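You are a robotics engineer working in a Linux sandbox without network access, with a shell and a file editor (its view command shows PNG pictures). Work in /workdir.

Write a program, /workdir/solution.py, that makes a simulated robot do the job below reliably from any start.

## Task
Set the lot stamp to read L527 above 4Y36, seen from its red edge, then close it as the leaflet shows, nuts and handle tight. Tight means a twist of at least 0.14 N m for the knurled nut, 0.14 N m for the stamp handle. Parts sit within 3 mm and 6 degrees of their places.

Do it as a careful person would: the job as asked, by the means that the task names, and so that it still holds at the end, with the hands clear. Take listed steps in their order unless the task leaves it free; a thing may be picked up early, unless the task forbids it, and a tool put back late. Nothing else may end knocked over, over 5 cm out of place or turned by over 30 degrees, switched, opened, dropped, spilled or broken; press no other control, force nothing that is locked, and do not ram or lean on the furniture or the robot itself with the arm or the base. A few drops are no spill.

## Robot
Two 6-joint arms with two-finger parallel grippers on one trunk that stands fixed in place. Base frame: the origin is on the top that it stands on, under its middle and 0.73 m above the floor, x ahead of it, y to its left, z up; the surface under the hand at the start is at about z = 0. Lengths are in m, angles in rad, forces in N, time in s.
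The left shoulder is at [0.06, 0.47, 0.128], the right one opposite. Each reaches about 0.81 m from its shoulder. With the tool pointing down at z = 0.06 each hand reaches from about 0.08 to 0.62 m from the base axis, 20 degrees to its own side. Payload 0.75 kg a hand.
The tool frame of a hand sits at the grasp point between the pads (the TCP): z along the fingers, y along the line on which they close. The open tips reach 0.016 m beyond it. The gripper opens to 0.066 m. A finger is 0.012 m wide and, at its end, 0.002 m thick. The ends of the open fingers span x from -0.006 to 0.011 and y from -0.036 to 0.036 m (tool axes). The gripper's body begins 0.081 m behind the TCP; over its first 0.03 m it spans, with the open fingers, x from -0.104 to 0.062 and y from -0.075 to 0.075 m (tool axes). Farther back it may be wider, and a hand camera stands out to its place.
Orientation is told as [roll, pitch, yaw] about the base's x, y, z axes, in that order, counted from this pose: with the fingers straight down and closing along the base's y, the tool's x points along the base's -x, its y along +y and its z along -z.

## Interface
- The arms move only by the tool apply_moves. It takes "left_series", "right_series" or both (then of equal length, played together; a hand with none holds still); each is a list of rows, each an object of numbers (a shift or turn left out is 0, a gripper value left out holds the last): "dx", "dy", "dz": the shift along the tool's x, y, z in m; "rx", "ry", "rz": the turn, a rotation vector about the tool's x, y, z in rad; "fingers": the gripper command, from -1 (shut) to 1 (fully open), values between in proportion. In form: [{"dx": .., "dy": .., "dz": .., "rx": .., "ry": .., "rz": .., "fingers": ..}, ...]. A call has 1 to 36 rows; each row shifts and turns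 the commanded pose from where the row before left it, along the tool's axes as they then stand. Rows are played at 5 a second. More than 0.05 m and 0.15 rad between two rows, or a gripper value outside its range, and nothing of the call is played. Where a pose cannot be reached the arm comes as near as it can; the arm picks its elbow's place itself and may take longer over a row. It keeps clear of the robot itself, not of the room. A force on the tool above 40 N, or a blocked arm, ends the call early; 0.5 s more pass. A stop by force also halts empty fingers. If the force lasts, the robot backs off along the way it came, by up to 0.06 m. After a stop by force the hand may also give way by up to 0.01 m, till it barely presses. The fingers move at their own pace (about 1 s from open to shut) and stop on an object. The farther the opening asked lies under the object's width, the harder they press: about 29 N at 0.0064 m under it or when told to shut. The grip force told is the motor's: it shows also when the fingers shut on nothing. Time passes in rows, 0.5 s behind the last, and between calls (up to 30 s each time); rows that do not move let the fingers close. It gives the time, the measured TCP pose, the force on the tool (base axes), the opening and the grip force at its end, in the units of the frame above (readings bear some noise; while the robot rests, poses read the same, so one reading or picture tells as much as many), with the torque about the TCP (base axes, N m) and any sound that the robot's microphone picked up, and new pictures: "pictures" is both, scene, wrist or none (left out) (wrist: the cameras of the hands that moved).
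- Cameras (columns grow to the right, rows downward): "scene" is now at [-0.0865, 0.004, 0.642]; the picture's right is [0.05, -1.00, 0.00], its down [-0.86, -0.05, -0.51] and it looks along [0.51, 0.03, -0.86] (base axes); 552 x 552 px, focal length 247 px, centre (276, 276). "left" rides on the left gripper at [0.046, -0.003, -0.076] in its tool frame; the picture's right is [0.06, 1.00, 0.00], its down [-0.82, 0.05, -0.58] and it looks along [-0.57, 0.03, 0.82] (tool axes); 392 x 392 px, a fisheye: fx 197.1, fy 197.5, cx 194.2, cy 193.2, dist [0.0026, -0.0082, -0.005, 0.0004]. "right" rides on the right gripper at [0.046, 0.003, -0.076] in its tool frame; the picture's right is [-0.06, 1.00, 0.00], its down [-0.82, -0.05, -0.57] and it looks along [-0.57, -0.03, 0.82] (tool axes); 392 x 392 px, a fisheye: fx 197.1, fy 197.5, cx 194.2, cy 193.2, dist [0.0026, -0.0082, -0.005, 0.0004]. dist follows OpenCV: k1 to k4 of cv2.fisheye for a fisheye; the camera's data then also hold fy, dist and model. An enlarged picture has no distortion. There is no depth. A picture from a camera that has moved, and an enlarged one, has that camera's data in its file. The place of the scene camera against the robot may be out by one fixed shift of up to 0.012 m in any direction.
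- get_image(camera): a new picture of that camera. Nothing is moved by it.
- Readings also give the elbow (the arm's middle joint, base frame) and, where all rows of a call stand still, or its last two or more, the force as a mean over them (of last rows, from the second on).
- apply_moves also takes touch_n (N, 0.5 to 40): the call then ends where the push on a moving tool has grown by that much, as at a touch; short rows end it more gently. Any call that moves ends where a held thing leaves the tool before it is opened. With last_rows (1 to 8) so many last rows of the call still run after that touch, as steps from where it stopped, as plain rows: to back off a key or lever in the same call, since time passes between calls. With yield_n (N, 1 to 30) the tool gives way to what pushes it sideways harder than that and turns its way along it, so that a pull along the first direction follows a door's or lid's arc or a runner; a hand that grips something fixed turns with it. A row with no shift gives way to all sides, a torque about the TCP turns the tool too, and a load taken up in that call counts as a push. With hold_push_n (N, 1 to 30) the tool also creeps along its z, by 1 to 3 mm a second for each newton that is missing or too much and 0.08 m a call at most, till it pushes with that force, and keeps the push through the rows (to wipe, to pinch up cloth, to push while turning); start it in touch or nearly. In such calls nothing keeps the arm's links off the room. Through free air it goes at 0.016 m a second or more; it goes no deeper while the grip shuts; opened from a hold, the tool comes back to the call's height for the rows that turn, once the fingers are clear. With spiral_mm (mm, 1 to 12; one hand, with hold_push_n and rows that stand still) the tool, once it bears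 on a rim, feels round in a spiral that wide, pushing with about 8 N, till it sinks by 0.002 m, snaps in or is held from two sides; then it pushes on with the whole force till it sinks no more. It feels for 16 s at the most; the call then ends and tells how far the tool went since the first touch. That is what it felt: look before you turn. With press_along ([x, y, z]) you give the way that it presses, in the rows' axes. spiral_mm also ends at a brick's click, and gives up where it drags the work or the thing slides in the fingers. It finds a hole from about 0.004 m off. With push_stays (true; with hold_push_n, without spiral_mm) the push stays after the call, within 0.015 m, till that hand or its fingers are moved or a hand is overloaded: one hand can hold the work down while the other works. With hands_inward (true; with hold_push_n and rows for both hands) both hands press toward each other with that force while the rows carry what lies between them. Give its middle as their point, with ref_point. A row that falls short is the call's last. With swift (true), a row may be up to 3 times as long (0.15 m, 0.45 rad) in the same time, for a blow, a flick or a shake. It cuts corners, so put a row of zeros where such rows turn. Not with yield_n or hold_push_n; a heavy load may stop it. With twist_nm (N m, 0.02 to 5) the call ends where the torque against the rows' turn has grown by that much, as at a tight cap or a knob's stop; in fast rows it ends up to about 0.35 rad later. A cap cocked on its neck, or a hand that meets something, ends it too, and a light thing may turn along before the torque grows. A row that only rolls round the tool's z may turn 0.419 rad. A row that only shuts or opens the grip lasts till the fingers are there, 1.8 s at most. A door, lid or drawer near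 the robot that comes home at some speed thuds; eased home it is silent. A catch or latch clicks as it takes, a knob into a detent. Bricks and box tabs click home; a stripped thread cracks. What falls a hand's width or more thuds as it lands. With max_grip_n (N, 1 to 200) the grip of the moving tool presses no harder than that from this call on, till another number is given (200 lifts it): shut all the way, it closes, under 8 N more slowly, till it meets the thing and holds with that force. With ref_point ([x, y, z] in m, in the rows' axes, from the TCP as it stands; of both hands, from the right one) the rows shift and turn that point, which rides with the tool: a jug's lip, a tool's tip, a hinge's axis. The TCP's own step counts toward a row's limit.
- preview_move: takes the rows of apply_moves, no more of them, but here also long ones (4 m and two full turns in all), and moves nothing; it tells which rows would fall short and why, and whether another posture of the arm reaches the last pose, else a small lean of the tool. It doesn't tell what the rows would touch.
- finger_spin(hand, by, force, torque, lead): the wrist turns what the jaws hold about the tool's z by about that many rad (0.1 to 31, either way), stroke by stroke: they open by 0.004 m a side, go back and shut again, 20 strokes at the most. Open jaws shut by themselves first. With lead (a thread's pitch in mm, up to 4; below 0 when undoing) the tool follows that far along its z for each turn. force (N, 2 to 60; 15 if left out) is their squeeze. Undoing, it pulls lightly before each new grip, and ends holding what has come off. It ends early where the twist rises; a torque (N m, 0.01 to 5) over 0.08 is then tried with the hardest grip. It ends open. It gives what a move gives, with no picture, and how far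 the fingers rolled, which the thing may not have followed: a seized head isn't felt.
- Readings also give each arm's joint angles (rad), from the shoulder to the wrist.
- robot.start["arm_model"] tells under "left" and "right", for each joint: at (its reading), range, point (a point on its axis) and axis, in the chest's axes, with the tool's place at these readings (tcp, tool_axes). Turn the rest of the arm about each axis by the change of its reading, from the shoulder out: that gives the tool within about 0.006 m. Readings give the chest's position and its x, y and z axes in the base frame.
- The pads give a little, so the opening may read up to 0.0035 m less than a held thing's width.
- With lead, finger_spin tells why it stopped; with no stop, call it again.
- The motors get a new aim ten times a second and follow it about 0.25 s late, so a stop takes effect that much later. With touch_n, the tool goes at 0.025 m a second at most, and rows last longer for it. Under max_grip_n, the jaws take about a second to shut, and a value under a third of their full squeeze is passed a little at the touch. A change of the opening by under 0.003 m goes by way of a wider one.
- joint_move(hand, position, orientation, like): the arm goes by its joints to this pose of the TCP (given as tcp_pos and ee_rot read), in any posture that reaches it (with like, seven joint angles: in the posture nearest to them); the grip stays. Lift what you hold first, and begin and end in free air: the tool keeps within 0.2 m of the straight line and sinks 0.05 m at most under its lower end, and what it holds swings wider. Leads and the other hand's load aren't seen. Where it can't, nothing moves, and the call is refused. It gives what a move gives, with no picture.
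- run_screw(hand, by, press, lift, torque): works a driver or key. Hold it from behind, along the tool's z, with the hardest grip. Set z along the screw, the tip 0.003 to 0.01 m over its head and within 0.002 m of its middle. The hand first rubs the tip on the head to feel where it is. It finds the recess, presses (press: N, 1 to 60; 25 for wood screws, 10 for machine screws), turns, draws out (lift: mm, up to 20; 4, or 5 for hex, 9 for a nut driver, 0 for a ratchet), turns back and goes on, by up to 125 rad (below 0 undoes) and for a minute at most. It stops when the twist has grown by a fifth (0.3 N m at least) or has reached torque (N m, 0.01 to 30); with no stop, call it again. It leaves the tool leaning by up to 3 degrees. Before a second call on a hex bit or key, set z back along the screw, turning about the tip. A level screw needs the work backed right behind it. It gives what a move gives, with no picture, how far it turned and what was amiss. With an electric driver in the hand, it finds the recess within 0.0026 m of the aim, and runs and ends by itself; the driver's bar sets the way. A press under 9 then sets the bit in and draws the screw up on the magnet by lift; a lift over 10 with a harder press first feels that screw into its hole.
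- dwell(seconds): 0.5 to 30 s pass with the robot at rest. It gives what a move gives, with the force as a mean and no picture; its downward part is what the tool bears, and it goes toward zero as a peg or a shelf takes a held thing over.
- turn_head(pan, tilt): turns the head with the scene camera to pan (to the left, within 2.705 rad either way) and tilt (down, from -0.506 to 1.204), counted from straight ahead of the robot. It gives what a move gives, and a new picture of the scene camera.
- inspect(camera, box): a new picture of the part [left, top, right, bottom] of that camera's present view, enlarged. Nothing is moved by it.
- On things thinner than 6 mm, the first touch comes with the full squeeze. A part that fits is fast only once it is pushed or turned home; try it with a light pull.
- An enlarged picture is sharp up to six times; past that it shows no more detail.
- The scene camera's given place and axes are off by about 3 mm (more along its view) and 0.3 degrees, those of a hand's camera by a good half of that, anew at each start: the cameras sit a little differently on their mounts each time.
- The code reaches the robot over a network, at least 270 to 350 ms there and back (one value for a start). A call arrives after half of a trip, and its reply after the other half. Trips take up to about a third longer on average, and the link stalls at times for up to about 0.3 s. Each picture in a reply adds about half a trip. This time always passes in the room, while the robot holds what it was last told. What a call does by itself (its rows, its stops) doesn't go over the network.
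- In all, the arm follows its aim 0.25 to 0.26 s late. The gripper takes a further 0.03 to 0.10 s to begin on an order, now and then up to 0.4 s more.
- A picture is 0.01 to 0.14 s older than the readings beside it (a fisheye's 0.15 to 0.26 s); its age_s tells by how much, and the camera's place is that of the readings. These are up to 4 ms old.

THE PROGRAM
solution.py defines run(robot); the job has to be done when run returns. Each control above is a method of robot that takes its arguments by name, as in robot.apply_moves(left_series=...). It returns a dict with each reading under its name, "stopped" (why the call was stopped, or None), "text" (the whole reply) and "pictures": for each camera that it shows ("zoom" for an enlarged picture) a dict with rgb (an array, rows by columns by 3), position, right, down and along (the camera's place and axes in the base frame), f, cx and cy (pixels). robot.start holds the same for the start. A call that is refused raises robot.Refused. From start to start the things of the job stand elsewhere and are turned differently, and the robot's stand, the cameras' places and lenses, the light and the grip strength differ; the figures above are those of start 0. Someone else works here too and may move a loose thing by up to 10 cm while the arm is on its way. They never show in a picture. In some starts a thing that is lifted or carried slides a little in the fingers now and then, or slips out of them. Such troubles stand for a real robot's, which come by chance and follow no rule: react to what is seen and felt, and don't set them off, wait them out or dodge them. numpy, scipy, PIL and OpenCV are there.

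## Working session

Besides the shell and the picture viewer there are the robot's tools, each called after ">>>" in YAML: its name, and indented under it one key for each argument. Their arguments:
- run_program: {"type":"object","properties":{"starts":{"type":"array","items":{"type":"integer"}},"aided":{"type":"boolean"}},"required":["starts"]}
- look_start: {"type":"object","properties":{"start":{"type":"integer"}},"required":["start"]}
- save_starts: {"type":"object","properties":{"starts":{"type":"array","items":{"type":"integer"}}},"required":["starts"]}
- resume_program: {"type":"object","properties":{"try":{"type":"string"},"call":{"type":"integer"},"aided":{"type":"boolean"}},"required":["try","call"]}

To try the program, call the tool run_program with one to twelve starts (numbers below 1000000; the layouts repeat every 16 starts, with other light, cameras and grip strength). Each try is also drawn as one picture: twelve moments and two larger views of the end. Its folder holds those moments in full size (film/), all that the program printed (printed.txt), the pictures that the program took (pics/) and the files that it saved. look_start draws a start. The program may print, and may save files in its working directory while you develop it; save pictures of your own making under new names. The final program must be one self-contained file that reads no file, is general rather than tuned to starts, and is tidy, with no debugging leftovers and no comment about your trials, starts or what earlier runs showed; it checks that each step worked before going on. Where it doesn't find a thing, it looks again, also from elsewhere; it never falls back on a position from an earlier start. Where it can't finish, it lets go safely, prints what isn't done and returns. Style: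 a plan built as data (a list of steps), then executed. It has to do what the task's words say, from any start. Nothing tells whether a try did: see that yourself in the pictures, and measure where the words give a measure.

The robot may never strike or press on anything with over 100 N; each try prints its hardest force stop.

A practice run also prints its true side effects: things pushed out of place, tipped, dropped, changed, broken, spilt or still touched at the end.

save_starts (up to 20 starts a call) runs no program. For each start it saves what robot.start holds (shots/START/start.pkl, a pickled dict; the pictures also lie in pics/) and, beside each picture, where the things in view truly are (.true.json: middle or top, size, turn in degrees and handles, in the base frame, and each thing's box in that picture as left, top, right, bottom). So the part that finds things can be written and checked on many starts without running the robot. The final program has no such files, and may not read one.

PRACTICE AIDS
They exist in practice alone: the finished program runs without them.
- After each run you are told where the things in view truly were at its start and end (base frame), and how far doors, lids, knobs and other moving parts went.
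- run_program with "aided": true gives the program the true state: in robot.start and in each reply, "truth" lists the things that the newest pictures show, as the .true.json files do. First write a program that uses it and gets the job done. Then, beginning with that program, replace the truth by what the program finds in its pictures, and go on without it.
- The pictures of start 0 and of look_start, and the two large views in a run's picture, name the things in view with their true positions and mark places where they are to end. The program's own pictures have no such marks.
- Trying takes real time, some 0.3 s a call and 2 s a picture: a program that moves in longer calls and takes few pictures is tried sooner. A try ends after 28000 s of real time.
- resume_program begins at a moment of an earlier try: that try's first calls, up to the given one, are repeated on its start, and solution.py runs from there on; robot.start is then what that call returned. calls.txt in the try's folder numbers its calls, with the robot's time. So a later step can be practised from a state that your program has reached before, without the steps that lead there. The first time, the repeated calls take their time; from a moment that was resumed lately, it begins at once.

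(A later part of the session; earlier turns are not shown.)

```bash
cd /workdir; cat src/d_arm.py src/e_bench.py
```

```text
# ---------------------------------------------------------------- the arms

DOWN = np.diag([-1.0, 1.0, -1.0])
FULL_OPENING, MOST_ROWS = 0.066, 36


class Setback(Exception):
    """A step did not go as meant; it can be tried again after a fresh look."""


class Snug(Setback):
    """A turn ended because the twist grew."""


def pointing(position, yaw, lean=(0, 0, 0)):
    return pose(position, rot(lean) @ rot(yaw * Z) @ DOWN)


class Linkage:
    """The kinematics of one arm, from the model that the robot gives of itself."""

    JOINTS = [0, 1, 3, 4, 5, 6]

    def __init__(self, model, chest):
        self.axes = unit(np.array(model["axis"])[self.JOINTS])
        self.points = np.array(model["point"])[self.JOINTS] + chest
        self.limits = np.array(model["range"])[self.JOINTS]
        self.tool = pose(model["tcp"] + chest, Rotation.from_matrix(np.array(model["tool_axes"]).T).as_matrix())
        self.tool, self.points, self.axes = self.chain(-np.array(model["at"])[self.JOINTS])
        self.shoulder, elbow, wrist = self.points[[1, 2, 4]]
        self.upper, self.fore = elbow - self.shoulder, wrist - elbow
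        self.wrist = carry(inv(self.tool), wrist)

    def chain(self, q):
        T, points, axes = np.eye(4), [], []
        for angle, point, axis in zip(q, self.points, self.axes):
            points.append(carry(T, point))
            axes.append(T[:3, :3] @ axis)
            turn = rot(angle * axis)
            T = T @ pose(point - turn @ point, turn)
        return T @ self.tool, np.array(points), np.array(axes)

    def forward(self, q):
        return self.chain(q)[0]

    def jacobian(self, q, point=None):
        T, points, axes = self.chain(q)
        return np.hstack([np.cross(axes, (T[:3, 3] if point is None else point) - points), axes]).T

    def slack(self, T):
        """How much farther the wrist could be stretched from the shoulder."""
        return norm(self.upper) + norm(self.fore) - norm(carry(T, self.wrist) - self.shoulder)

    def rough(self, T):
        """The elbow-up joint angles for a tool pose, in closed form."""
        x, y, z = carry(T, self.wrist) - self.shoulder
        a, b, span = norm(self.upper), norm(self.fore), norm([x, y, z])
        rise = np.arctan2(z, np.hypot(x, y))
        upper = rise + np.arccos(np.clip((a * a + span * span - b * b) / (2 * a * span), -1, 1))
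        fore = rise - np.arccos(np.clip((b * b + span * span - a * a) / (2 * b * span), -1, 1))
        q = np.zeros(6)
        q[0] = np.arctan2(y, x) * np.sign(self.axes[0, 2])
        q[1] = np.arctan2(self.upper[2], self.upper[0]) - upper
        q[2] = np.arctan2(self.fore[2], self.fore[0]) - fore - q[1]
        along = unit(self.fore)
        basis = np.stack([along, Y, np.cross(along, Y)], axis=1)
        arm = rot(q[0] * self.axes[0]) @ rot((q[1] + q[2]) * Y)
        hand = basis.T @ arm.T @ T[:3, :3] @ self.tool[:3, :3].T @ basis
        q[3] = np.arctan2(hand[1, 0], -hand[2, 0]) * np.sign(self.axes[3] @ along)
        q[4] = np.arccos(np.clip(hand[0, 0], -1, 1))
        q[5] = np.arctan2(hand[0, 1], hand[0, 2]) * np.sign(self.axes[5] @ along)
        return q

    def inverse(self, T):
        q = self.rough(T)
        for _ in range(2):
            jacobian = self.jacobian(q)
            q += np.linalg.solve(jacobian.T @ jacobian + 1e-5 * np.eye(6), jacobian.T @ gap(T, self.forward(q)))
        return q


class Friction:
    """Tracks by how much each joint's command has to lead it: an offset and a half-width."""

    USUAL = np.array([2.5, 15, 6.3, 2.2, 3.4, 2.6]) * 1e-3
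    MOST_OFFSET = np.array([10, 50, 30, 10, 15, 10]) * 1e-3

    def __init__(self):
        self.state = np.c_[np.zeros(6), self.USUAL]
        self.doubt = np.array([np.diag([8e-3, 0.2 * width]) ** 2 for width in self.state[:, 1]])

    def lead(self, direction, reach):
        offset, width = self.state.T.copy()
        offset[1] -= 0.05 * (reach - 0.35)
        width[1] += 0.02 * (reach - 0.35)
        return offset + direction * width

    def forget(self, amount):
        self.doubt[:, 0, 0] += np.square(amount)
        self.doubt[:, 1, 1] += np.square(np.minimum(amount, 0.5e-3))

    def learn(self, direction, reach, seen):
        surprise = seen - self.lead(direction, reach)
        for j in np.flatnonzero(direction):
            row = np.array([1, direction[j]])
            gain = self.doubt[j] @ row / (row @ self.doubt[j] @ row + 1.6e-3 ** 2)
            self.state[j] += gain * surprise[j]
            self.doubt[j] -= np.outer(gain, row @ self.doubt[j])
        self.state[:, 0] = self.state[:, 0].clip(-self.MOST_OFFSET, self.MOST_OFFSET)
        self.state[:, 1] = self.state[:, 1].clip(0.4 * self.USUAL, 1.5 * self.USUAL + 5e-3)


class Arm:
    """One arm with its camera. Poses are true ones: the readings mended by the calibration."""

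    def __init__(self, robot, name):
        self.robot, self.name = robot, name
        start = robot.start
        self.links = Linkage(start["arm_model"][name], np.array(start["chest position"]))
        self.friction = Friction()
        self.offsets = np.zeros(6)
        self.take(start)
        self.command, self.command_known = self.reading, False
        self.lens = start["pictures"][name]
        self.read_mount = self.seen_mount = self.mount = inv(self.reading) @ camera_pose(self.lens)
        self.mount_doubt = 1.5 * MM

    def take(self, reply):
        def value(key):
            return np.array(reply[f"{self.name}_{key}"])

        self.reply = reply
        self.reading = pose(value("tcp_pos"), Rotation.from_euler("xyz", value("ee_rot")).as_matrix() @ DOWN)
        self.opening, self.twist = float(value("gripper_width")), value("wrist_torque")[2]
        self.q = self.links.inverse(self.reading)

    @property
    def tool(self):
        return self.links.forward(self.q + self.offsets)

    def joints_for(self, T):
        return self.links.inverse(T) - self.offsets

    def reach_at(self, q):
        return norm((self.links.chain(q)[1][4] - self.links.shoulder)[:2])

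    def clears_base(self, q):
        """Whether the hand keeps as far from the arm's own base as the robot demands."""
        T = self.links.forward(q)
        outward = (T[:3, 3] - self.links.shoulder) * [1, 1, 0]
        lean = -np.arcsin(T[:3, 2] @ unit(outward))
        return norm(outward) > np.interp(abs(q[5]), [0, 0.5, 1], [0.14, 0.168, 0.178]) - 0.045 * lean

    def reaches(self, T, margin=1.0):
        q = self.links.rough(T) - self.offsets
        low, high = self.links.limits.T
        close_in = norm((T[:3, 3] - self.links.shoulder)[:2]) < 0.25
        return (self.links.slack(T) > 0.012 * margin and abs(q[3]) < 2.2 and q[4] > 0.25
                and np.all((q > low + 0.1 * margin) & (q < high - 0.1 * margin))
                and (not close_in or self.clears_base(q) and self.clears_base(q + self.offsets)))

    def send(self, commands, opening=None, rest=0, **options):
        """Play commanded poses as rows, then rest for some rows."""
        aims = [self.command]
        for target in commands:
            start, way = aims[-1], gap(target, aims[-1])
            count = int(max(norm(way[:3]) / 0.048, norm(way[3:]) / 0.145)) + 1
            aims += [nudged(start, way * (i + 1) / count) for i in range(count)]
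        rows = [dict(zip(("dx", "dy", "dz", "rx", "ry", "rz"), map(float, gap(inv(a) @ b, np.eye(4)))))
                for a, b in zip(aims, aims[1:])] + [{} for _ in range(rest)]
        if opening is not None:
            rows[0]["fingers"] = float(np.clip(2 * opening / FULL_OPENING - 1, -1, 1))
        for i in range(0, len(rows), MOST_ROWS):
            self.take(self.robot.apply_moves(**{f"{self.name}_series": rows[i:i + MOST_ROWS]}, **options))
            self.command = aims[:i + MOST_ROWS + 1][-1]
            trouble = self.trouble()
            if trouble:
                self.command, self.command_known = self.reading, False
                self.friction.forget(0.01)
                raise (Snug if "torque grew" in trouble else Setback)(f"the {self.name} arm {trouble}")

    def trouble(self):
        lag = gap(self.command, self.reading)
        if self.reply["stopped"]:
            return str(self.reply["stopped"])
        if "out of reach" in self.reply["text"] or norm(lag[:3]) > 0.07 or norm(lag[3:]) > 0.5:
            return "fell short of its aim"
        return None

    def renew_command(self):
        """Rows count from the commanded pose; where that is not known, set it anew."""
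        if not self.command_known:
            T = self.links.forward(self.q + self.friction.lead(0, self.reach_at(self.q)))
            angles = Rotation.from_matrix(T[:3, :3] @ DOWN).as_euler("xyz")
            self.take(self.robot.joint_move(hand=self.name, position=T[:3, 3].tolist(), orientation=angles.tolist()))
            self.command, self.command_known = T, True

    def drive(self, postures, free=True, rest=1, **options):
        """Follow joint postures, with the command leading each joint by its friction."""
        start = last = self.q
        direction, commands = np.zeros(6), []
        for q in postures:
            moving = np.abs(q - last) > 0.6e-3
            direction, last = np.where(moving, np.sign(q - last), direction), np.where(moving, q, last)
            aim = last + self.friction.lead(direction, self.reach_at(q))
            commands.append(self.links.forward(aim))
        self.send(commands, rest=rest, **options)
        travel = np.abs(last - start)
        self.friction.forget(np.minimum(0.7e-3 + 0.02 * travel.max(), 4e-3) * (direction != 0))
        if free and self.command_known:
            stuck = (travel > 1.2e-3) & (np.abs(self.q - start) < 0.3 * travel)
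            self.friction.learn(direction, self.reach_at(self.q), aim - self.q + 3e-3 * stuck * direction)

    def line(self, target, step=0.015, start=None):
        start = self.tool if start is None else start
        way = gap(target, start)
        count = int(max(norm(way[:3]) / step, norm(way[3:]) / 0.1)) + 1
        shares = np.r_[0.15, np.arange(1, count + 1)] / count
        return [nudged(start, way * share) for share in shares]

    def follow(self, poses, **options):
        self.drive([self.joints_for(T) for T in poses], **options)

    def go(self, target, step=0.015, **options):
        self.follow(self.line(target, step), **options)

    def settle(self, target, within=0.8 * MM, tries=3):
        for _ in range(tries):
            miss = gap(target, self.tool)
            if norm(miss[:2]) < within and abs(miss[2]) < 1.5 * within and norm(miss[3:]) < 0.7 * DEG:
                break
            self.follow([target])

    def trim(self, point, miss):
        """Shift a point of the tool a little sideways, and turn it, with the fine wrist joints alone."""
        change, level = np.zeros(6), [0, 1, 5]
        change[3:] = np.linalg.solve(self.links.jacobian(self.q + self.offsets, point)[level, 3:], miss[level])
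        self.drive([self.q + change], rest=0)

    def set_fingers(self, opening, **options):
        self.send([], opening=opening, rest=2, **options)

    def zoom(self, points, margin=8):
        """An enlarged picture of this hand's camera that frames the given points."""
        local = carry(inv(self.tool @ self.mount), points)
        off_axis = np.minimum(np.arctan2(norm(local[:, :2]), local[:, 2]), 52 * DEG)
        pixels = [self.lens["cx"], self.lens["cy"]] + self.lens["f"] * unit(local[:, :2]) * off_axis[:, None]
        size = len(self.lens["rgb"])
        half = np.clip(np.ptp(pixels, axis=0).max() / 2 + margin, size / 10, 0.31 * size)
        middle = np.clip((pixels.min(0) + pixels.max(0)) / 2, 0.07 * size + half, 0.93 * size - half)
        box = [int(v) for v in np.r_[middle - half, middle + half]]
        picture = self.robot.inspect(camera=self.name, box=box)["pictures"]["zoom"]
        self.reading = camera_pose(picture) @ inv(self.read_mount)
        self.q = self.links.inverse(self.reading)
        return picture

    def look(self, points, grain=0):
        """A view of some points without the fingers, blurred till detail of the size of grain is gone."""
        picture = self.zoom(points)
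        camera = self.tool @ self.mount
        scale = picture["f"] / norm(points.mean(0) - camera[:3, 3])
        view = View(picture, camera, blur=max(1.0 if picture["f"] < 700 else 1.3, grain * scale))
        for finger in Fingers(self.opening).skin([16, -42]) + Fingers(self.opening).skin([-42, -50, -56, -65]):
            view.blank(carry(self.tool, finger), 3 + 0.004 * view.f)
        return view

    def find_fingers(self):
        """Tell from the fingers' silhouette where the camera sits on its mount."""
        fingers = Fingers(self.opening)
        view = View(self.zoom(carry(self.tool, fingers.points)), self.read_mount, blur=1.0)
        view.smooth = np.minimum(view.smooth, 110)
        spread = [2 * MM] * 3 + [1e-4] * 3
        starts = [pose(np.array(shift) * MM) for shift in itertools.product((-2, 2), repeat=3)]
        fit = max((refine(view, fingers, T, spread, reach=0.03 * view.f, prior=np.eye(4)) for T in starts),
                  key=lambda fit: fit.match)
        if fit.match > 0.6:
            self.seen_mount = self.mount = inv(fit.pose) @ self.read_mount
            self.mount_doubt = 0.3 * MM
        return fit.match > 0.6

    def viewing(self, point, distance, yaw, lean=(0, 0, 0), ahead=12 * DEG):
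        """The tool pose from which the camera has a point at that distance, ahead of straight below it."""
        T = pointing([0, 0, 0], yaw, lean)
        return pose(point - carry(T, self.mount[:3, 3] + distance * rot(-ahead * Y) @ Z)) @ T

    def bearing(self, point):
        x, y = point[:2] - self.links.shoulder[:2]
        return np.arctan2(y, x)

    def calibrate(self, sightings, prior, spread):
        """Find the joints' offsets and the camera's place from fits of one thing at rest; gives its pose."""
        doubt = np.r_[np.array([2, 2, 2, 3, 3, 4]) * DEG, [self.mount_doubt] * 3, [0.2 * DEG] * 3, spread]
        floor = np.diag([0.25 * MM] * 3 + [0.12 * DEG] * 3) ** 2
        seen = [(q, inv(camera) @ fit.pose,
                 np.linalg.cholesky(np.linalg.inv(np.linalg.inv(fit.information) + floor)).T)
                for q, camera, fit in sightings]

        def unpack(x):
            x = x * doubt
            return x[:6], nudged(np.eye(4), x[6:12]) @ self.seen_mount, nudged(prior, x[12:])

        def misses(x):
            offsets, mount, T = unpack(x)
            return np.concatenate([x] + [weight @ gap(self.links.forward(q + offsets) @ mount @ local, T)
                                         for q, local, weight in seen])

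        result = least_squares(misses, np.zeros(18), loss="soft_l1", f_scale=3, max_nfev=15)
        self.offsets, self.mount, T = unpack(result.x)
        return T, np.sqrt(np.mean(result.fun[18:] ** 2))


# ---------------------------------------------------------------- the things on the bench

PAD, PAD_GIVE = np.array([3.8, 0, 11]) * MM, 1.2 * MM
UPRIGHT, ANY_WAY = (0, 0, 0), range(0, 360, 30)


class Kind:
    """A sort of part: its shape, how it can rest, where it is held, and how it goes into the stamp."""

    def __init__(self, name, shape, rests, bulk, width=(), hold=(), ways=(), turns=(0,),
                 play=(1, 3, 1), lead_in=0, thread=0, pitch=0):
        self.name, self.shape = name, shape
        self.bulk = bulk                           # the share of its height at which most of it shows
        self.width = np.array(width) * MM          # across its x and y, where it is held
        self.hold = np.array(hold) * MM            # the point that goes between the fingers
        self.turns = np.array(turns) * DEG         # the turns that leave it looking the same
        self.play = play                           # by how many degrees it may turn in the fingers
        self.lead_in = lead_in * MM                # how high over its seat it first meets the stamp
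        self.thread = thread * MM                  # how high over its seat it has to be turned from
        self.pitch = pitch * MM / (2 * np.pi)      # how far it sinks for each radian
        self.round = len(turns) > 2
        points = shape.points[::3]
        self.skin = np.r_[points, points[points[:, 2] < shape.low[2] + 1e-6] * [1, 1, 0]]
        self.rests = [(self.laid(rot(np.array(tilt) * DEG)), np.array(yaws) * DEG) for tilt, yaws in rests]
        self.grips = np.array([self.grip(way * DEG, lean * DEG) for way in ways for lean in range(0, 360, 15)])

    def named(self, sign):
        return f"{self.name} {sign}" if sign else self.name

    def laid(self, axes):
        """The pose with these axes in which the part touches the ground."""
        return pose(-(self.skin @ axes[2]).min() * Z, axes)

    def grip(self, way, lean):
        """The part's pose in the tool's axes, for fingers that close in some direction and lean about it."""
        across = rot(way * Z) @ X
        along = rot(lean * across) @ -Z
        axes = np.stack([np.cross(across, along), across, along], axis=1)
        return inv(pose(self.hold - axes @ PAD, axes))

    def span(self, grip):
        """The part's width between the fingers."""
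        return self.width[np.abs(grip[..., 1, :2]).argmax(-1)]


FRAMES = Kind("frame", FRAME, [(UPRIGHT, range(0, 180, 3))], bulk=0.3)
TYPES = Kind("type", TYPE, [(UPRIGHT, range(0, 180, 10)), ((90, 0, 0), range(0, 360, 10)),
                            ((0, 90, 0), range(0, 360, 10)), ((180, 0, 0), range(0, 180, 10))],
             bulk=0.65, width=(18, 22), hold=(0, 0, 21.5), ways=(0, 90, 180, 270), play=(0.4, 0.5, 0.4), lead_in=12.5)
PLATES = Kind("back plate", PLATE, [(UPRIGHT, range(0, 180, 3))], bulk=0.2, width=(26, 26),
              hold=(0, 0, 14), ways=ANY_WAY, turns=(0, 180), play=(1, 3, 4), lead_in=18.5)
NUTS = Kind("nut", NUT, [(UPRIGHT, [0]), ((0, 90, 0), range(0, 360, 12))], bulk=0.5, width=(22, 22),
            hold=(0, 0, 8), ways=ANY_WAY, turns=ANY_WAY, lead_in=12.5, thread=6, pitch=1)
HANDLES = Kind("handle", HANDLE, [(UPRIGHT, [0]), ((0, 82, 0), range(0, 360, 10))], bulk=0.55, width=(38, 38),
               hold=(0, 0, 41), ways=ANY_WAY, turns=ANY_WAY, lead_in=11.5, thread=5, pitch=1.25)


class Place(collections.namedtuple("Place", "kind position sign", defaults=[None])):
    """Where a part belongs, in millimetres along the frame's axes."""

    def __str__(self):
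        return self.kind.named(self.sign)

    def poses(self, frame):
        return [frame.pose @ flat(np.array(self.position) * MM, turn) for turn in self.kind.turns]

    def nearest(self, frame, T):
        return min(self.poses(frame), key=lambda seat: norm(gap(seat, T)[3:]))


def tilt_of(T):
    return angle_between(T[:3, 2], Z)


class Thing:
    """A part as last seen."""

    def __init__(self, kind, T, match=0.0, sign=None, legibility=0.0):
        self.kind, self.shape, self.sign = kind, kind.shape, sign
        self.match, self.legibility = match, legibility
        self.scouted = False                       # whether a hand's camera has had a look at it
        self.seat = None                           # once it is fitted, its pose in the frame's axes
        self.thread_left = kind.thread
        self.place(T)

    def __str__(self):
        return self.kind.named(self.sign)

    def sureness(self):
        return self.match + self.legibility

    def place(self, T):
        """Note a new pose; a round thing that lies is given the one with its y axis level."""
        if self.kind.round and 40 * DEG < tilt_of(T) < 140 * DEG:
            level = unit(np.cross(Z, T[:3, 2]))
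            T = pose(T[:3, 3], np.stack([np.cross(level, T[:3, 2]), level, T[:3, 2]], axis=1))
        self.pose = T

    @property
    def middle(self):
        return carry(self.pose, self.shape.middle)


class Bench:
    """All that is known to stand on the bench."""

    def __init__(self):
        self.things, self.boards, self.fixtures, self.robot_parts = [], [], [], [(MAST, np.eye(4))]
        self.frame = None

    def bodies(self, skip=()):
        return [(thing.shape, thing.pose) for thing in self.things if thing not in skip]

    def bodies_near(self, point, skip=(), reach=0.17):
        return [(shape, T) for shape, T in self.bodies(skip) if norm(T[:3, 3] - point) < reach]

    @property
    def stamp(self):
        return [thing for thing in self.things if thing.seat is not None]

    @property
    def loose(self):
        return [thing for thing in self.things if thing.seat is None]

    @property
    def cover(self):
        """The part of the stamp that shows best from above."""
        return next((thing for thing in self.stamp if thing.kind is PLATES), self.frame)

    def move_stamp(self, part, T):
        """Note where the stamp stands, from the pose of one of its parts."""
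        T = T @ inv(part.seat)
        for thing in self.stamp:
            thing.pose = T @ thing.seat

    def shift(self, by):
        """Move all that only the head has seen."""
        self.boards, self.fixtures = ([(shape, pose(by) @ T) for shape, T in bodies]
                                      for bodies in (self.boards, self.fixtures))
        for thing in self.loose:
            thing.pose = pose(by) @ thing.pose

    def room(self, points, skip=(), most=0.04):
        """How far each point lies from everything that stands on the bench, up to most."""
        room = np.full(len(points), most)
        fixed = [body for body in self.boards + self.fixtures + self.robot_parts if body[0] not in skip]
        for shape, T in self.bodies(skip) + fixed:
            corners = carry(T, shape.corners)
            near = np.all((points > corners.min(0) - most) & (points < corners.max(0) + most), axis=1)
            if near.any():
                room[near] = np.minimum(room[near], shape.distance(carry(inv(T), points[near])))
        return room

    def floor_at(self, point, skip=()):
        """The height of whatever a thing at this place would rest on."""
        column = np.c_[np.tile(point[:2], (41, 1)), np.arange(41) * MM]
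        return column[self.room(column, skip) < 0.5 * MM, 2].max(initial=0)

    def height_near(self, points, skip=(), reach=0.14):
        """The top of the tallest loose thing that stands, or may have been moved, under some points."""
        return max([0.04] + [carry(T, shape.corners)[:, 2].max() for shape, T in self.bodies(skip)
                             if norm(points[:, :2] - T[:2, 3]).min() < reach + shape.high[0]])
```

```bash
cd /workdir; cat src/g_hand.py
```

```text
# ---------------------------------------------------------------- what one hand can do

FLEX = 0.4  # a blocked arm reads lower than it is, by this share of the way that it has left to go
PARKING = [(0.24, 0.58, 0.3), (0.02, 0.72, 0.32)]
SEARCH_PATTERN = [[(0, 0), (0, 0)], [(0, 0), (0.7, 0)], [(0, 0), (-0.7, 0)], [(0, 0.7), (0, -0.7)],
                  [(0.8, 0.8), (-0.8, -0.8)], [(0.8, -0.8), (-0.8, 0.8)], [(1.5, 0), (-1.5, 0)], [(0, 1.5), (0, -1.5)]]


class Hand(Arm):
    """An arm that knows the bench and what it holds; grip is the held thing's pose in the tool's axes."""

    def __init__(self, robot, name, bench):
        super().__init__(robot, name)
        self.bench = bench
        self.held, self.grip = None, None
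        self.idle_twists = [0.03]
        bench.robot_parts.append((ARM_BASE, pose(self.links.shoulder * [1, 1, 0])))

    # -- getting about

    @staticmethod
    @functools.lru_cache(None)
    def hull(opening_mm):
        """Points on the hand, and the room that each of them should be left."""
        heights = [16, 12, 8, 4, 0, -5, -11, -18, -26, -34, -42, -56, -68]
        points = np.concatenate(Fingers(opening_mm * MM).skin(heights) + [PALM.points])
        return points, np.interp(points[:, 2], [-0.08, 0.016], [4 * MM, 1 * MM])

    def room_at(self, T, opening, skip=(), load=False):
        points, wanted = self.hull(round(opening / MM))
        if load and self.held:
            skin = carry(self.grip, self.held.kind.skin)
            points, wanted = np.r_[points, skin], np.r_[wanted, np.zeros(len(skin))]
        points = carry(T, points)
        return np.min(np.minimum(self.bench.room(points, (self.held, *skip)), points[:, 2]) - wanted)

    def lifted(self, T, floor):
        """T raised till the hand and its load are above a floor, and drawn in till it is in reach."""
        points = self.hull(round(self.opening / MM))[0]
        if self.held:
            points = np.r_[points, carry(self.grip, self.held.kind.skin)]
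        T = raised(T, max(0, floor - carry(T, points)[:, 2].min()))
        inward = rot(self.bearing(carry(T, self.links.wrist)) * Z) @ -X
        return pose(inward * 1.2 * max(0, 0.008 - self.links.slack(T))) @ T

    def arc(self, start, end, draw_in=0, ahead=0):
        """Poses that swing round the shoulder, bent in or ahead midway, with the wrist's joints turning evenly."""
        q0, q1 = self.links.rough(start), self.links.rough(end)
        polar = np.array([[norm((T[:3, 3] - self.links.shoulder)[:2]), self.bearing(T[:3, 3]), T[2, 3]]
                          for T in (start, end)])
        turn = np.abs(q1 - q0)
        length = norm(gap(end, start)[:3]) + draw_in + 2 * ahead
        count = int(max(length / 0.025, (turn[0] + turn[3:].max()) / 0.12)) + 2
        poses = []
        for share in np.interp(np.arange(1, count + 1), [0, 1, count - 1, count], [0, 0.4 / count, 1 - 0.4 / count, 1]):
            radius, bearing, z = polar[0] + share * (polar[1] - polar[0])
            bend = np.sin(np.pi * share) ** 0.5
            radius -= min(draw_in, max(0, radius - 0.25)) * bend
            position = self.links.shoulder * [1, 1, 0] + radius * rot(bearing * Z) @ X + z * Z + ahead * bend * X
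            poses.append(pose(position, self.links.forward(q0 + share * (q1 - q0))[:3, :3]))
        return poses

    def ways_to(self, target):
        start = self.tool
        if norm(gap(target, start)[:2]) < 0.03 and np.abs(self.joints_for(target) - self.q).max() < 0.7:
            yield self.line(target)
        under = np.array([T[:3, 3] for T in self.arc(start, target)])
        for extra, bend in itertools.product((0.015, 0.05, 0.12), [(0, 0), (0.08, 0), (0, 0.04), (0.18, 0), (0, 0.1)]):
            floor = self.bench.height_near(under, [self.held]) + extra
            up, over = self.lifted(start, floor), self.lifted(target, floor)
            across = [self.lifted(T, floor) for T in self.arc(up, over, *bend)]
            yield self.line(up, 0.02) + across + self.line(target, start=over)

    def travel(self, target, opening=None):
        """Go to a pose over whatever stands between."""
        widest = max(self.opening, opening or 0)
        wanted = min([8 * MM] + [self.room_at(T, widest, load=True) - MM for T in (self.tool, target)])
        for poses in self.ways_to(target):
            if all(self.reaches(T, 0.1) and self.room_at(T, widest, load=True) > wanted for T in poses[2:]):
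                return self.follow(poses, opening=opening, rest=2)
        raise Setback(f"the {self.name} hand found no free way")

    def park(self, place=PARKING[0]):
        position = np.array(place) * [1, np.sign(self.links.shoulder[1]), 1]
        if norm(self.tool[:3, 3] - position) > 0.04:
            self.travel(pointing(position, 0))

    # -- looking

    def viewpoint(self, point, distance, yaws=(0, 50, -50, 100, -100, 150, -150), lean=(0, 0, 0), floor=0):
        """The first free pose for looking down at a point; yaws and lean count from the arm's bearing."""
        bearing = self.bearing(point)
        for out, yaw in itertools.product((0, 10, 20, 30, -15, -30, 40), yaws):
            T = self.viewing(point, distance, bearing + yaw * DEG, rot(bearing * Z) @ (lean - out * DEG * Y))
            T = self.lifted(T, floor) if self.links.slack(T) > -0.02 else T
            if self.reaches(T, 0.5) and self.room_at(T, FULL_OPENING) > 0.02:
                return T
        return None

    def hover(self, thing):
        T = self.viewpoint(thing.middle, 0.15 + 0.7 * thing.shape.high.max())
        if T is None:
            raise Setback(f"the {self.name} hand cannot get over the {thing}")
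        self.travel(T, opening=0.05)

    def look_round(self, shape, T, reach, grain=0):
        points = carry(T, shape.points[::5])
        return self.look(np.concatenate([points + reach * way for way in (X, -X, Y, -Y)]), grain)

    def hiding(self, thing):
        if self.held:
            self.held.pose = self.tool @ self.grip
        return self.bench.bodies_near(thing.middle, [thing])

    def make_out(self, thing):
        """What shows of a loose thing near where it is thought to be, resting in whichever way."""
        view = self.look_round(thing.shape, thing.pose, 0.022)
        floor = carry(thing.pose, thing.kind.skin)[:, 2].min()
        spread = at_rest(4, 4 if thing.kind is PLATES else 1)
        found = []
        for z in floor + np.array([0, -7, 7, -14]) * MM:
            if not found or z > -4 * MM and found[-1].match < 1.7 * GOOD_MATCH[thing.shape]:
                pixel = view.project(thing.middle)
                found.append(recognise(view, thing.kind, pixel, z, 0.018, spread, self.hiding(thing)))
        return max(found, key=Thing.sureness)

    def scout(self, thing):
        """Go over a loose thing, and tell afresh how it rests and which sign it bears."""
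        self.hover(thing)
        seen = self.make_out(thing)
        if seen.sureness() < GOOD_MATCH[thing.shape]:
            raise Setback(f"the {thing} is not where it was")
        thing.pose, thing.sign, thing.scouted = seen.pose, seen.sign, True

    def examine(self, thing, reach, turn, spread):
        """Measure a thing at rest that should be within reach and turn of where it was last seen."""
        view = self.look_round(thing.shape, thing.pose, reach)
        step = 1.5 * MM / norm(thing.shape.high - thing.shape.middle)
        count = 0 if thing.kind.round and tilt_of(thing.pose) < 0.3 else int(turn / step)
        guesses = [pose(thing.middle, rot(k * step * Z)) @ pose(-thing.middle) @ thing.pose
                   for k in sorted(range(-count, count + 1), key=abs)]
        fit = measure(view, thing.shape, guesses, reach, spread, self.hiding(thing))
        if fit.match < GOOD_MATCH[thing.shape] or fit.count < 30:
            raise Setback(f"the {thing} is not where it was")
        thing.place(fit.pose)
        return view

    def examine_stamp(self):
        bench = self.bench
        bench.move_stamp(bench.frame, flat(bench.frame.pose[:3, 3] * [1, 1, 0], yaw_of(bench.frame.pose)))
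        self.examine(bench.cover, 0.01, 4 * DEG, at_rest(0.6, 0.15))
        bench.move_stamp(bench.cover, bench.cover.pose)

    def examine_held(self):
        """Measure how the held thing sits in the fingers, in which it may have slid."""
        self.check_hold()
        kind = self.held.kind
        view = self.look_round(kind.shape, self.tool @ self.grip, 5 * MM, grain=0.24 * MM)
        spread = spread_in(self.tool, (2, 0.6, 2), kind.play)
        twists = (0, -2, 2, -4, 4, -7, 7, -10, 10) if kind is PLATES else (0,)
        slides = [self.tool @ pose(drop * MM * Z) @ self.grip @ flat([0, 0, 0], twist * DEG)
                  for twist in twists for drop in (0, 3, 6, -3)]
        fit = measure(view, kind.shape, slides, 5 * MM, spread)
        if fit.match < 0.8 * GOOD_MATCH[kind.shape]:
            raise Setback(f"the {self.held} sits badly in the fingers")
        self.grip = inv(self.tool) @ fit.pose

    # -- taking and leaving

    def holds(self):
        if self.held and self.opening < self.held.kind.span(self.grip) - 9 * MM:
            self.held = None
        return self.held is not None

    def check_hold(self):
        thing = self.held
        if not self.holds():
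            raise Setback(f"the {thing} has left the fingers")

    def close_on(self, thing):
        """Shut the fingers. They square a type up, and their opening tells which of its sides they hold."""
        self.set_fingers(0)
        kind, grip = thing.kind, inv(self.tool) @ thing.pose
        if kind is TYPES:
            across = grip[:3, :3] @ np.rint(grip[1, :3])
            grip = pose(PAD, swing(unit(across), Y)) @ pose(-PAD) @ grip
            if thing.sign is None and abs(self.opening + PAD_GIVE - kind.span(grip)) > 2 * MM:
                grip = grip @ flat([0, 0, 0], 90 * DEG)
        if abs(self.opening + PAD_GIVE - kind.span(grip)) > 3 * MM:
            raise Setback(f"the fingers did not close squarely on the {thing}")
        grip[1, 3] -= carry(grip, kind.hold)[1]
        self.held, self.grip = thing, grip

    def pick(self, thing, grip, side_room):
        """Take a thing so that it has the given pose in the tool's axes, and lift it clear."""
        span = thing.kind.span(grip)
        over = inv(grip) @ pose((carry(grip, thing.shape.points)[:, 2].min().clip(-0.015) - 0.026) * Z)
        self.travel(self.lifted(thing.pose @ over @ pose(-0.012 * Z), 0), opening=span + 2 * side_room)
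        for reach, turn in (0.012, 12 * DEG), (0.004, 0):
            self.examine(thing, reach, turn, at_rest(3, 2 if thing.kind is PLATES else 0.5))
            self.go(thing.pose @ over, rest=2)
        self.settle(thing.pose @ over, within=0.2 * side_room, tries=2)
        target = thing.pose @ inv(grip)
        self.go(target, step=0.008)
        self.settle(target, within=0.8 * MM)
        if norm(gap(target, self.tool)[:3]) > 4 * MM:
            raise Setback(f"the fingers did not get round the {thing}")
        self.close_on(thing)
        self.friction.forget(0.005)
        self.rise(0.02)

    def rise(self, height):
        self.go(self.lifted(raised(self.tool, height), 0), step=0.008)
        self.renew_command()

    def let_go(self):
        """Ease any push, open a little and draw back along the fingers."""
        if self.held:
            self.held.place(self.tool @ self.grip)
        self.drive([self.q])
        self.held = None
        self.set_fingers(self.opening + 0.012)
        self.go(self.lifted(self.tool @ pose(-0.035 * Z), 0), step=0.008, rest=2)
        self.renew_command()

    def set_down(self, T, look=True):
        self.travel(self.lifted(raised(T, 0.025) @ inv(self.grip), 0))
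        if look:
            self.examine_held()
        self.go(raised(T, 0.007) @ inv(self.grip), step=0.008)
        self.go(raised(T, -0.003) @ inv(self.grip), step=0.003, free=False)
        self.check_hold()
        thing = self.held
        self.let_go()
        thing.place(T)
        thing.scouted = thing.kind is not TYPES or thing.sign is not None

    # -- fitting a held part into the stamp

    def sight(self, place):
        """Look past the held part at the stamp, and give the part's pose at its place."""
        self.examine_held()
        self.examine_stamp()
        seat = place.nearest(self.bench.frame, self.tool @ self.grip)
        if place.kind is NUTS:
            fit = measure(self.look_round(STUD, seat, 0.008), STUD, [seat], 1.5 * MM,
                          spread_in(np.eye(3), (0.6, 0.6, 0.1), (0.1, 0.1, 0.1)), [(NUT, self.held.pose)])
            if fit.match > GOOD_MATCH[STUD]:
                return fit.pose
        return seat

    def lowering(self, z):
        """The posture in which the shoulder alone has brought the held part's foot to some height."""
        foot = (self.tool @ self.grip)[:3, 3]
        return self.q + np.eye(6)[1] * (z - foot[2]) / self.links.jacobian(self.q + self.offsets, foot)[2, 1]

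    def sinking(self, z):
        """The posture in which the shoulder and the wrist have brought the foot straight down to some height."""
        foot, change = (self.tool @ self.grip)[:3, 3], np.zeros(6)
        ways, joints = [0, 1, 2, 5], [1, 3, 4, 5]
        jacobian = self.links.jacobian(self.q + self.offsets, foot)[np.ix_(ways, joints)]
        change[joints] = np.linalg.solve(jacobian, [0, 0, z - foot[2], 0])
        return self.q + change

    def aim(self, mouth):
        """Hold the part just over a pose, so that lowering it from the shoulder takes it there."""
        over = raised(mouth, 3.5 * MM) @ inv(self.grip)
        self.go(over, step=0.008)
        self.settle(over, within=1.2 * MM, tries=2)
        for _ in range(10):
            landing = self.links.forward(self.lowering(mouth[2, 3]) + self.offsets) @ self.grip
            miss = gap(mouth, landing)
            miss[5] *= not self.held.kind.round
            if not -2 * MM < gap(self.tool, over)[2] < 3.5 * MM:
                self.follow([over])
            elif norm(miss[:2]) > 0.35 * MM or abs(miss[5]) * self.held.shape.high[0] > 0.25 * MM:
                self.trim(landing[:3, 3], 0.8 * miss)
            else:
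                break

    def push_home(self, seat):
        """Lower the part for as long as it gives way; tells whether it went in."""
        kind = self.held.kind
        height, aimed, posture = kind.lead_in, kind.lead_in - 5 * MM, self.lowering
        while True:
            self.drive(np.linspace(self.q, posture(seat[2, 3] + aimed), 5)[1:], free=False)
            before, height = height, gap(self.tool @ self.grip, seat)[2]
            if not kind.thread + 1.5 * MM < height < before - 1.5 * MM:
                return height + FLEX * max(0, height - aimed) < (kind.lead_in + kind.thread) / 2
            aimed, posture = max(height - 7 * MM, kind.thread - 2 * MM), self.sinking

    def insert(self, place, seat):
        kind = place.kind
        for offsets in SEARCH_PATTERN:
            aside = 1.5 * (carry(self.grip, kind.skin)[:, 0].max() - PAD[0])
            over = raised(seat, kind.lead_in + 0.018 + aside / 2) @ inv(self.grip)
            self.travel(self.lifted(pose(-aside * unit(over[:3, 0] * [1, 1, 0])) @ over, 0))
            seat = self.sight(place)
            if not self.reaches(seat @ inv(self.grip), 0.3):
                raise Setback(f"the place of the {self.held} is out of reach")
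            self.go(raised(seat, kind.lead_in + 0.01) @ inv(self.grip))
            for offset in offsets:
                self.aim(seat @ pose(np.r_[np.array(offset) * MM, kind.lead_in]))
                if self.push_home(seat):
                    return self.let_go()
                self.go(raised(self.tool, seat[2, 3] + kind.lead_in + 4 * MM - (self.tool @ self.grip)[2, 3]))
        raise Setback(f"the {self.held} does not go in")

    def sits(self, thing, place):
        """Look whether a part is in its place, and bears the right sign the right way round."""
        if thing.kind is not PLATES:
            self.examine_stamp()
        seat = raised(place.nearest(self.bench.frame, thing.pose), thing.thread_left)
        view = self.look_round(thing.shape, seat, 0.006)
        fit = measure(view, thing.shape, [seat, raised(seat, 0.008)], 0.005, at_rest(3, 1), self.hiding(thing))
        miss = gap(fit.pose, seat)
        if thing.kind is TYPES:
            score, sign, upright = read_sign(view, fit.pose)
            if score < LEGIBLE or sign != place.sign or norm(gap(upright, seat)[3:]) > 6 * DEG:
                return False
        return (fit.match > GOOD_MATCH[thing.shape] and norm(miss[:2]) < 4 * MM and miss[2] < 4 * MM
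                and tilt_of(fit.pose) < 3 * DEG)

    # -- turning the nuts and the handle

    @property
    def roll(self):
        """How far the hand is turned clockwise from the arm's bearing."""
        return wrap(self.bearing(carry(self.tool, PAD)) - yaw_of(self.tool[:3, :3] @ DOWN))

    def upright(self, thing, roll, press=0):
        """The tool's pose round a threaded part, at some roll of the wrist."""
        point = carry(thing.pose, thing.kind.hold) - press * Z
        return pointing(point, self.bearing(point) - roll) @ pose(-PAD)

    def rolls(self, thing):
        """The longest run of wrist rolls through which this hand can turn a part."""
        rolls = np.linspace(-2.6, 2.6, 41)
        poses = [self.upright(thing, roll) for roll in rolls]
        low = [other for other in self.bench.stamp if other is thing or other.kind is not HANDLES]
        runs, count = ndimage.label([self.reaches(T, 0.1) and self.room_at(T, 0.05, low) > 4 * MM for T in poses])
        return max((rolls[runs == i + 1] for i in range(count)), key=len, default=[])

    def reach_round(self, thing, roll):
        """Bring the open fingers from elsewhere to both sides of a threaded part."""
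        self.travel(self.lifted(self.upright(thing, roll, -0.04), 0), opening=thing.kind.width[0] + 0.014)
        self.track(thing, 0.012)
        self.go(self.upright(thing, roll), step=0.008, rest=2)

    def track(self, thing, reach):
        """Measure how high a threaded part stands, and whether the stamp has crept under it."""
        before = thing.pose
        self.examine(thing, reach, 0, at_rest(3, 0.1))
        shift = gap(thing.pose, before)[:3]
        thing.seat = raised(thing.seat, shift[2])
        self.bench.move_stamp(thing, pose(shift) @ before)

    def regrip(self, thing, roll):
        if self.opening < thing.kind.width[0] + 0.005:
            self.drive([self.q])
            self.set_fingers(thing.kind.width[0] + 0.014)
            self.follow([self.upright(thing, back) for back in np.r_[np.arange(self.roll, roll, -0.14), roll]], rest=2)
        self.track(thing, 0.005)
        self.settle(self.upright(thing, roll), within=0.6 * MM)
        self.set_fingers(0)
        if abs(self.opening - thing.kind.width[0]) > 5 * MM:
            raise Setback(f"the fingers did not close on the {thing}")

    def stroke(self, thing, rolls, press, **options):
        """Turn a gripped part through some rolls; tells whether it ran freely."""
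        start = self.roll
        try:
            self.follow([self.upright(thing, roll, press) for roll in rolls], free=False, **options)
            return True
        except Snug:
            return False
        finally:
            sunk = (self.roll - start) * thing.kind.pitch
            thing.thread_left -= sunk
            thing.pose, thing.seat = raised(thing.pose, -sunk), raised(thing.seat, -sunk)

    def run_down(self, thing, place, short):
        """Turn a part, stroke by stroke, till it is snug or that far short of its seat."""
        kind, rolls = thing.kind, self.rolls(thing)
        self.reach_round(thing, rolls[0])
        for _ in range(int(2.5 * kind.thread / kind.pitch / np.ptp(rolls))):
            self.regrip(thing, rolls[0])
            seen = thing.seat[2, 3] - place.position[2] * MM
            thing.thread_left = min(kind.thread, max(thing.thread_left, seen - 2.5 * MM))
            end = min(rolls[-1], rolls[0] + (thing.thread_left - short) / kind.pitch)
            if self.stroke(thing, np.r_[rolls[rolls < end], end], 2.5 * MM, rest=2, twist_nm=0.08):
                self.idle_twists.append(self.twist)
                if end < rolls[-1]:
                    return self.let_go()
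            elif thing.thread_left < 2 * MM:
                return self.let_go()
            else:
                self.stroke(thing, rolls[rolls < self.roll + 0.13][::-1], 2.5 * MM)
        raise Setback(f"the {thing} does not run down")

    def tighten(self, thing, twist):
        """Turn a part on by small steps till the wrist twice feels that much more twist than in free turns."""
        rolls = self.rolls(thing)
        first = max(rolls[0], min(0, rolls[-1] - 2))
        self.reach_round(thing, first)
        for _ in range(5):
            self.regrip(thing, first)
            felt = [twist]
            while self.roll < rolls[-1] and len(felt) < 50:
                self.stroke(thing, [self.roll + np.interp(felt[-1], [0.03, twist], [0.2, 0.05])], 3 * MM, rest=4)
                felt.append(self.twist - max(0.03, np.median(self.idle_twists)))
                if min(felt[-2:]) > twist:
                    return self.let_go()
        raise Setback(f"the {thing} does not get tight")
```

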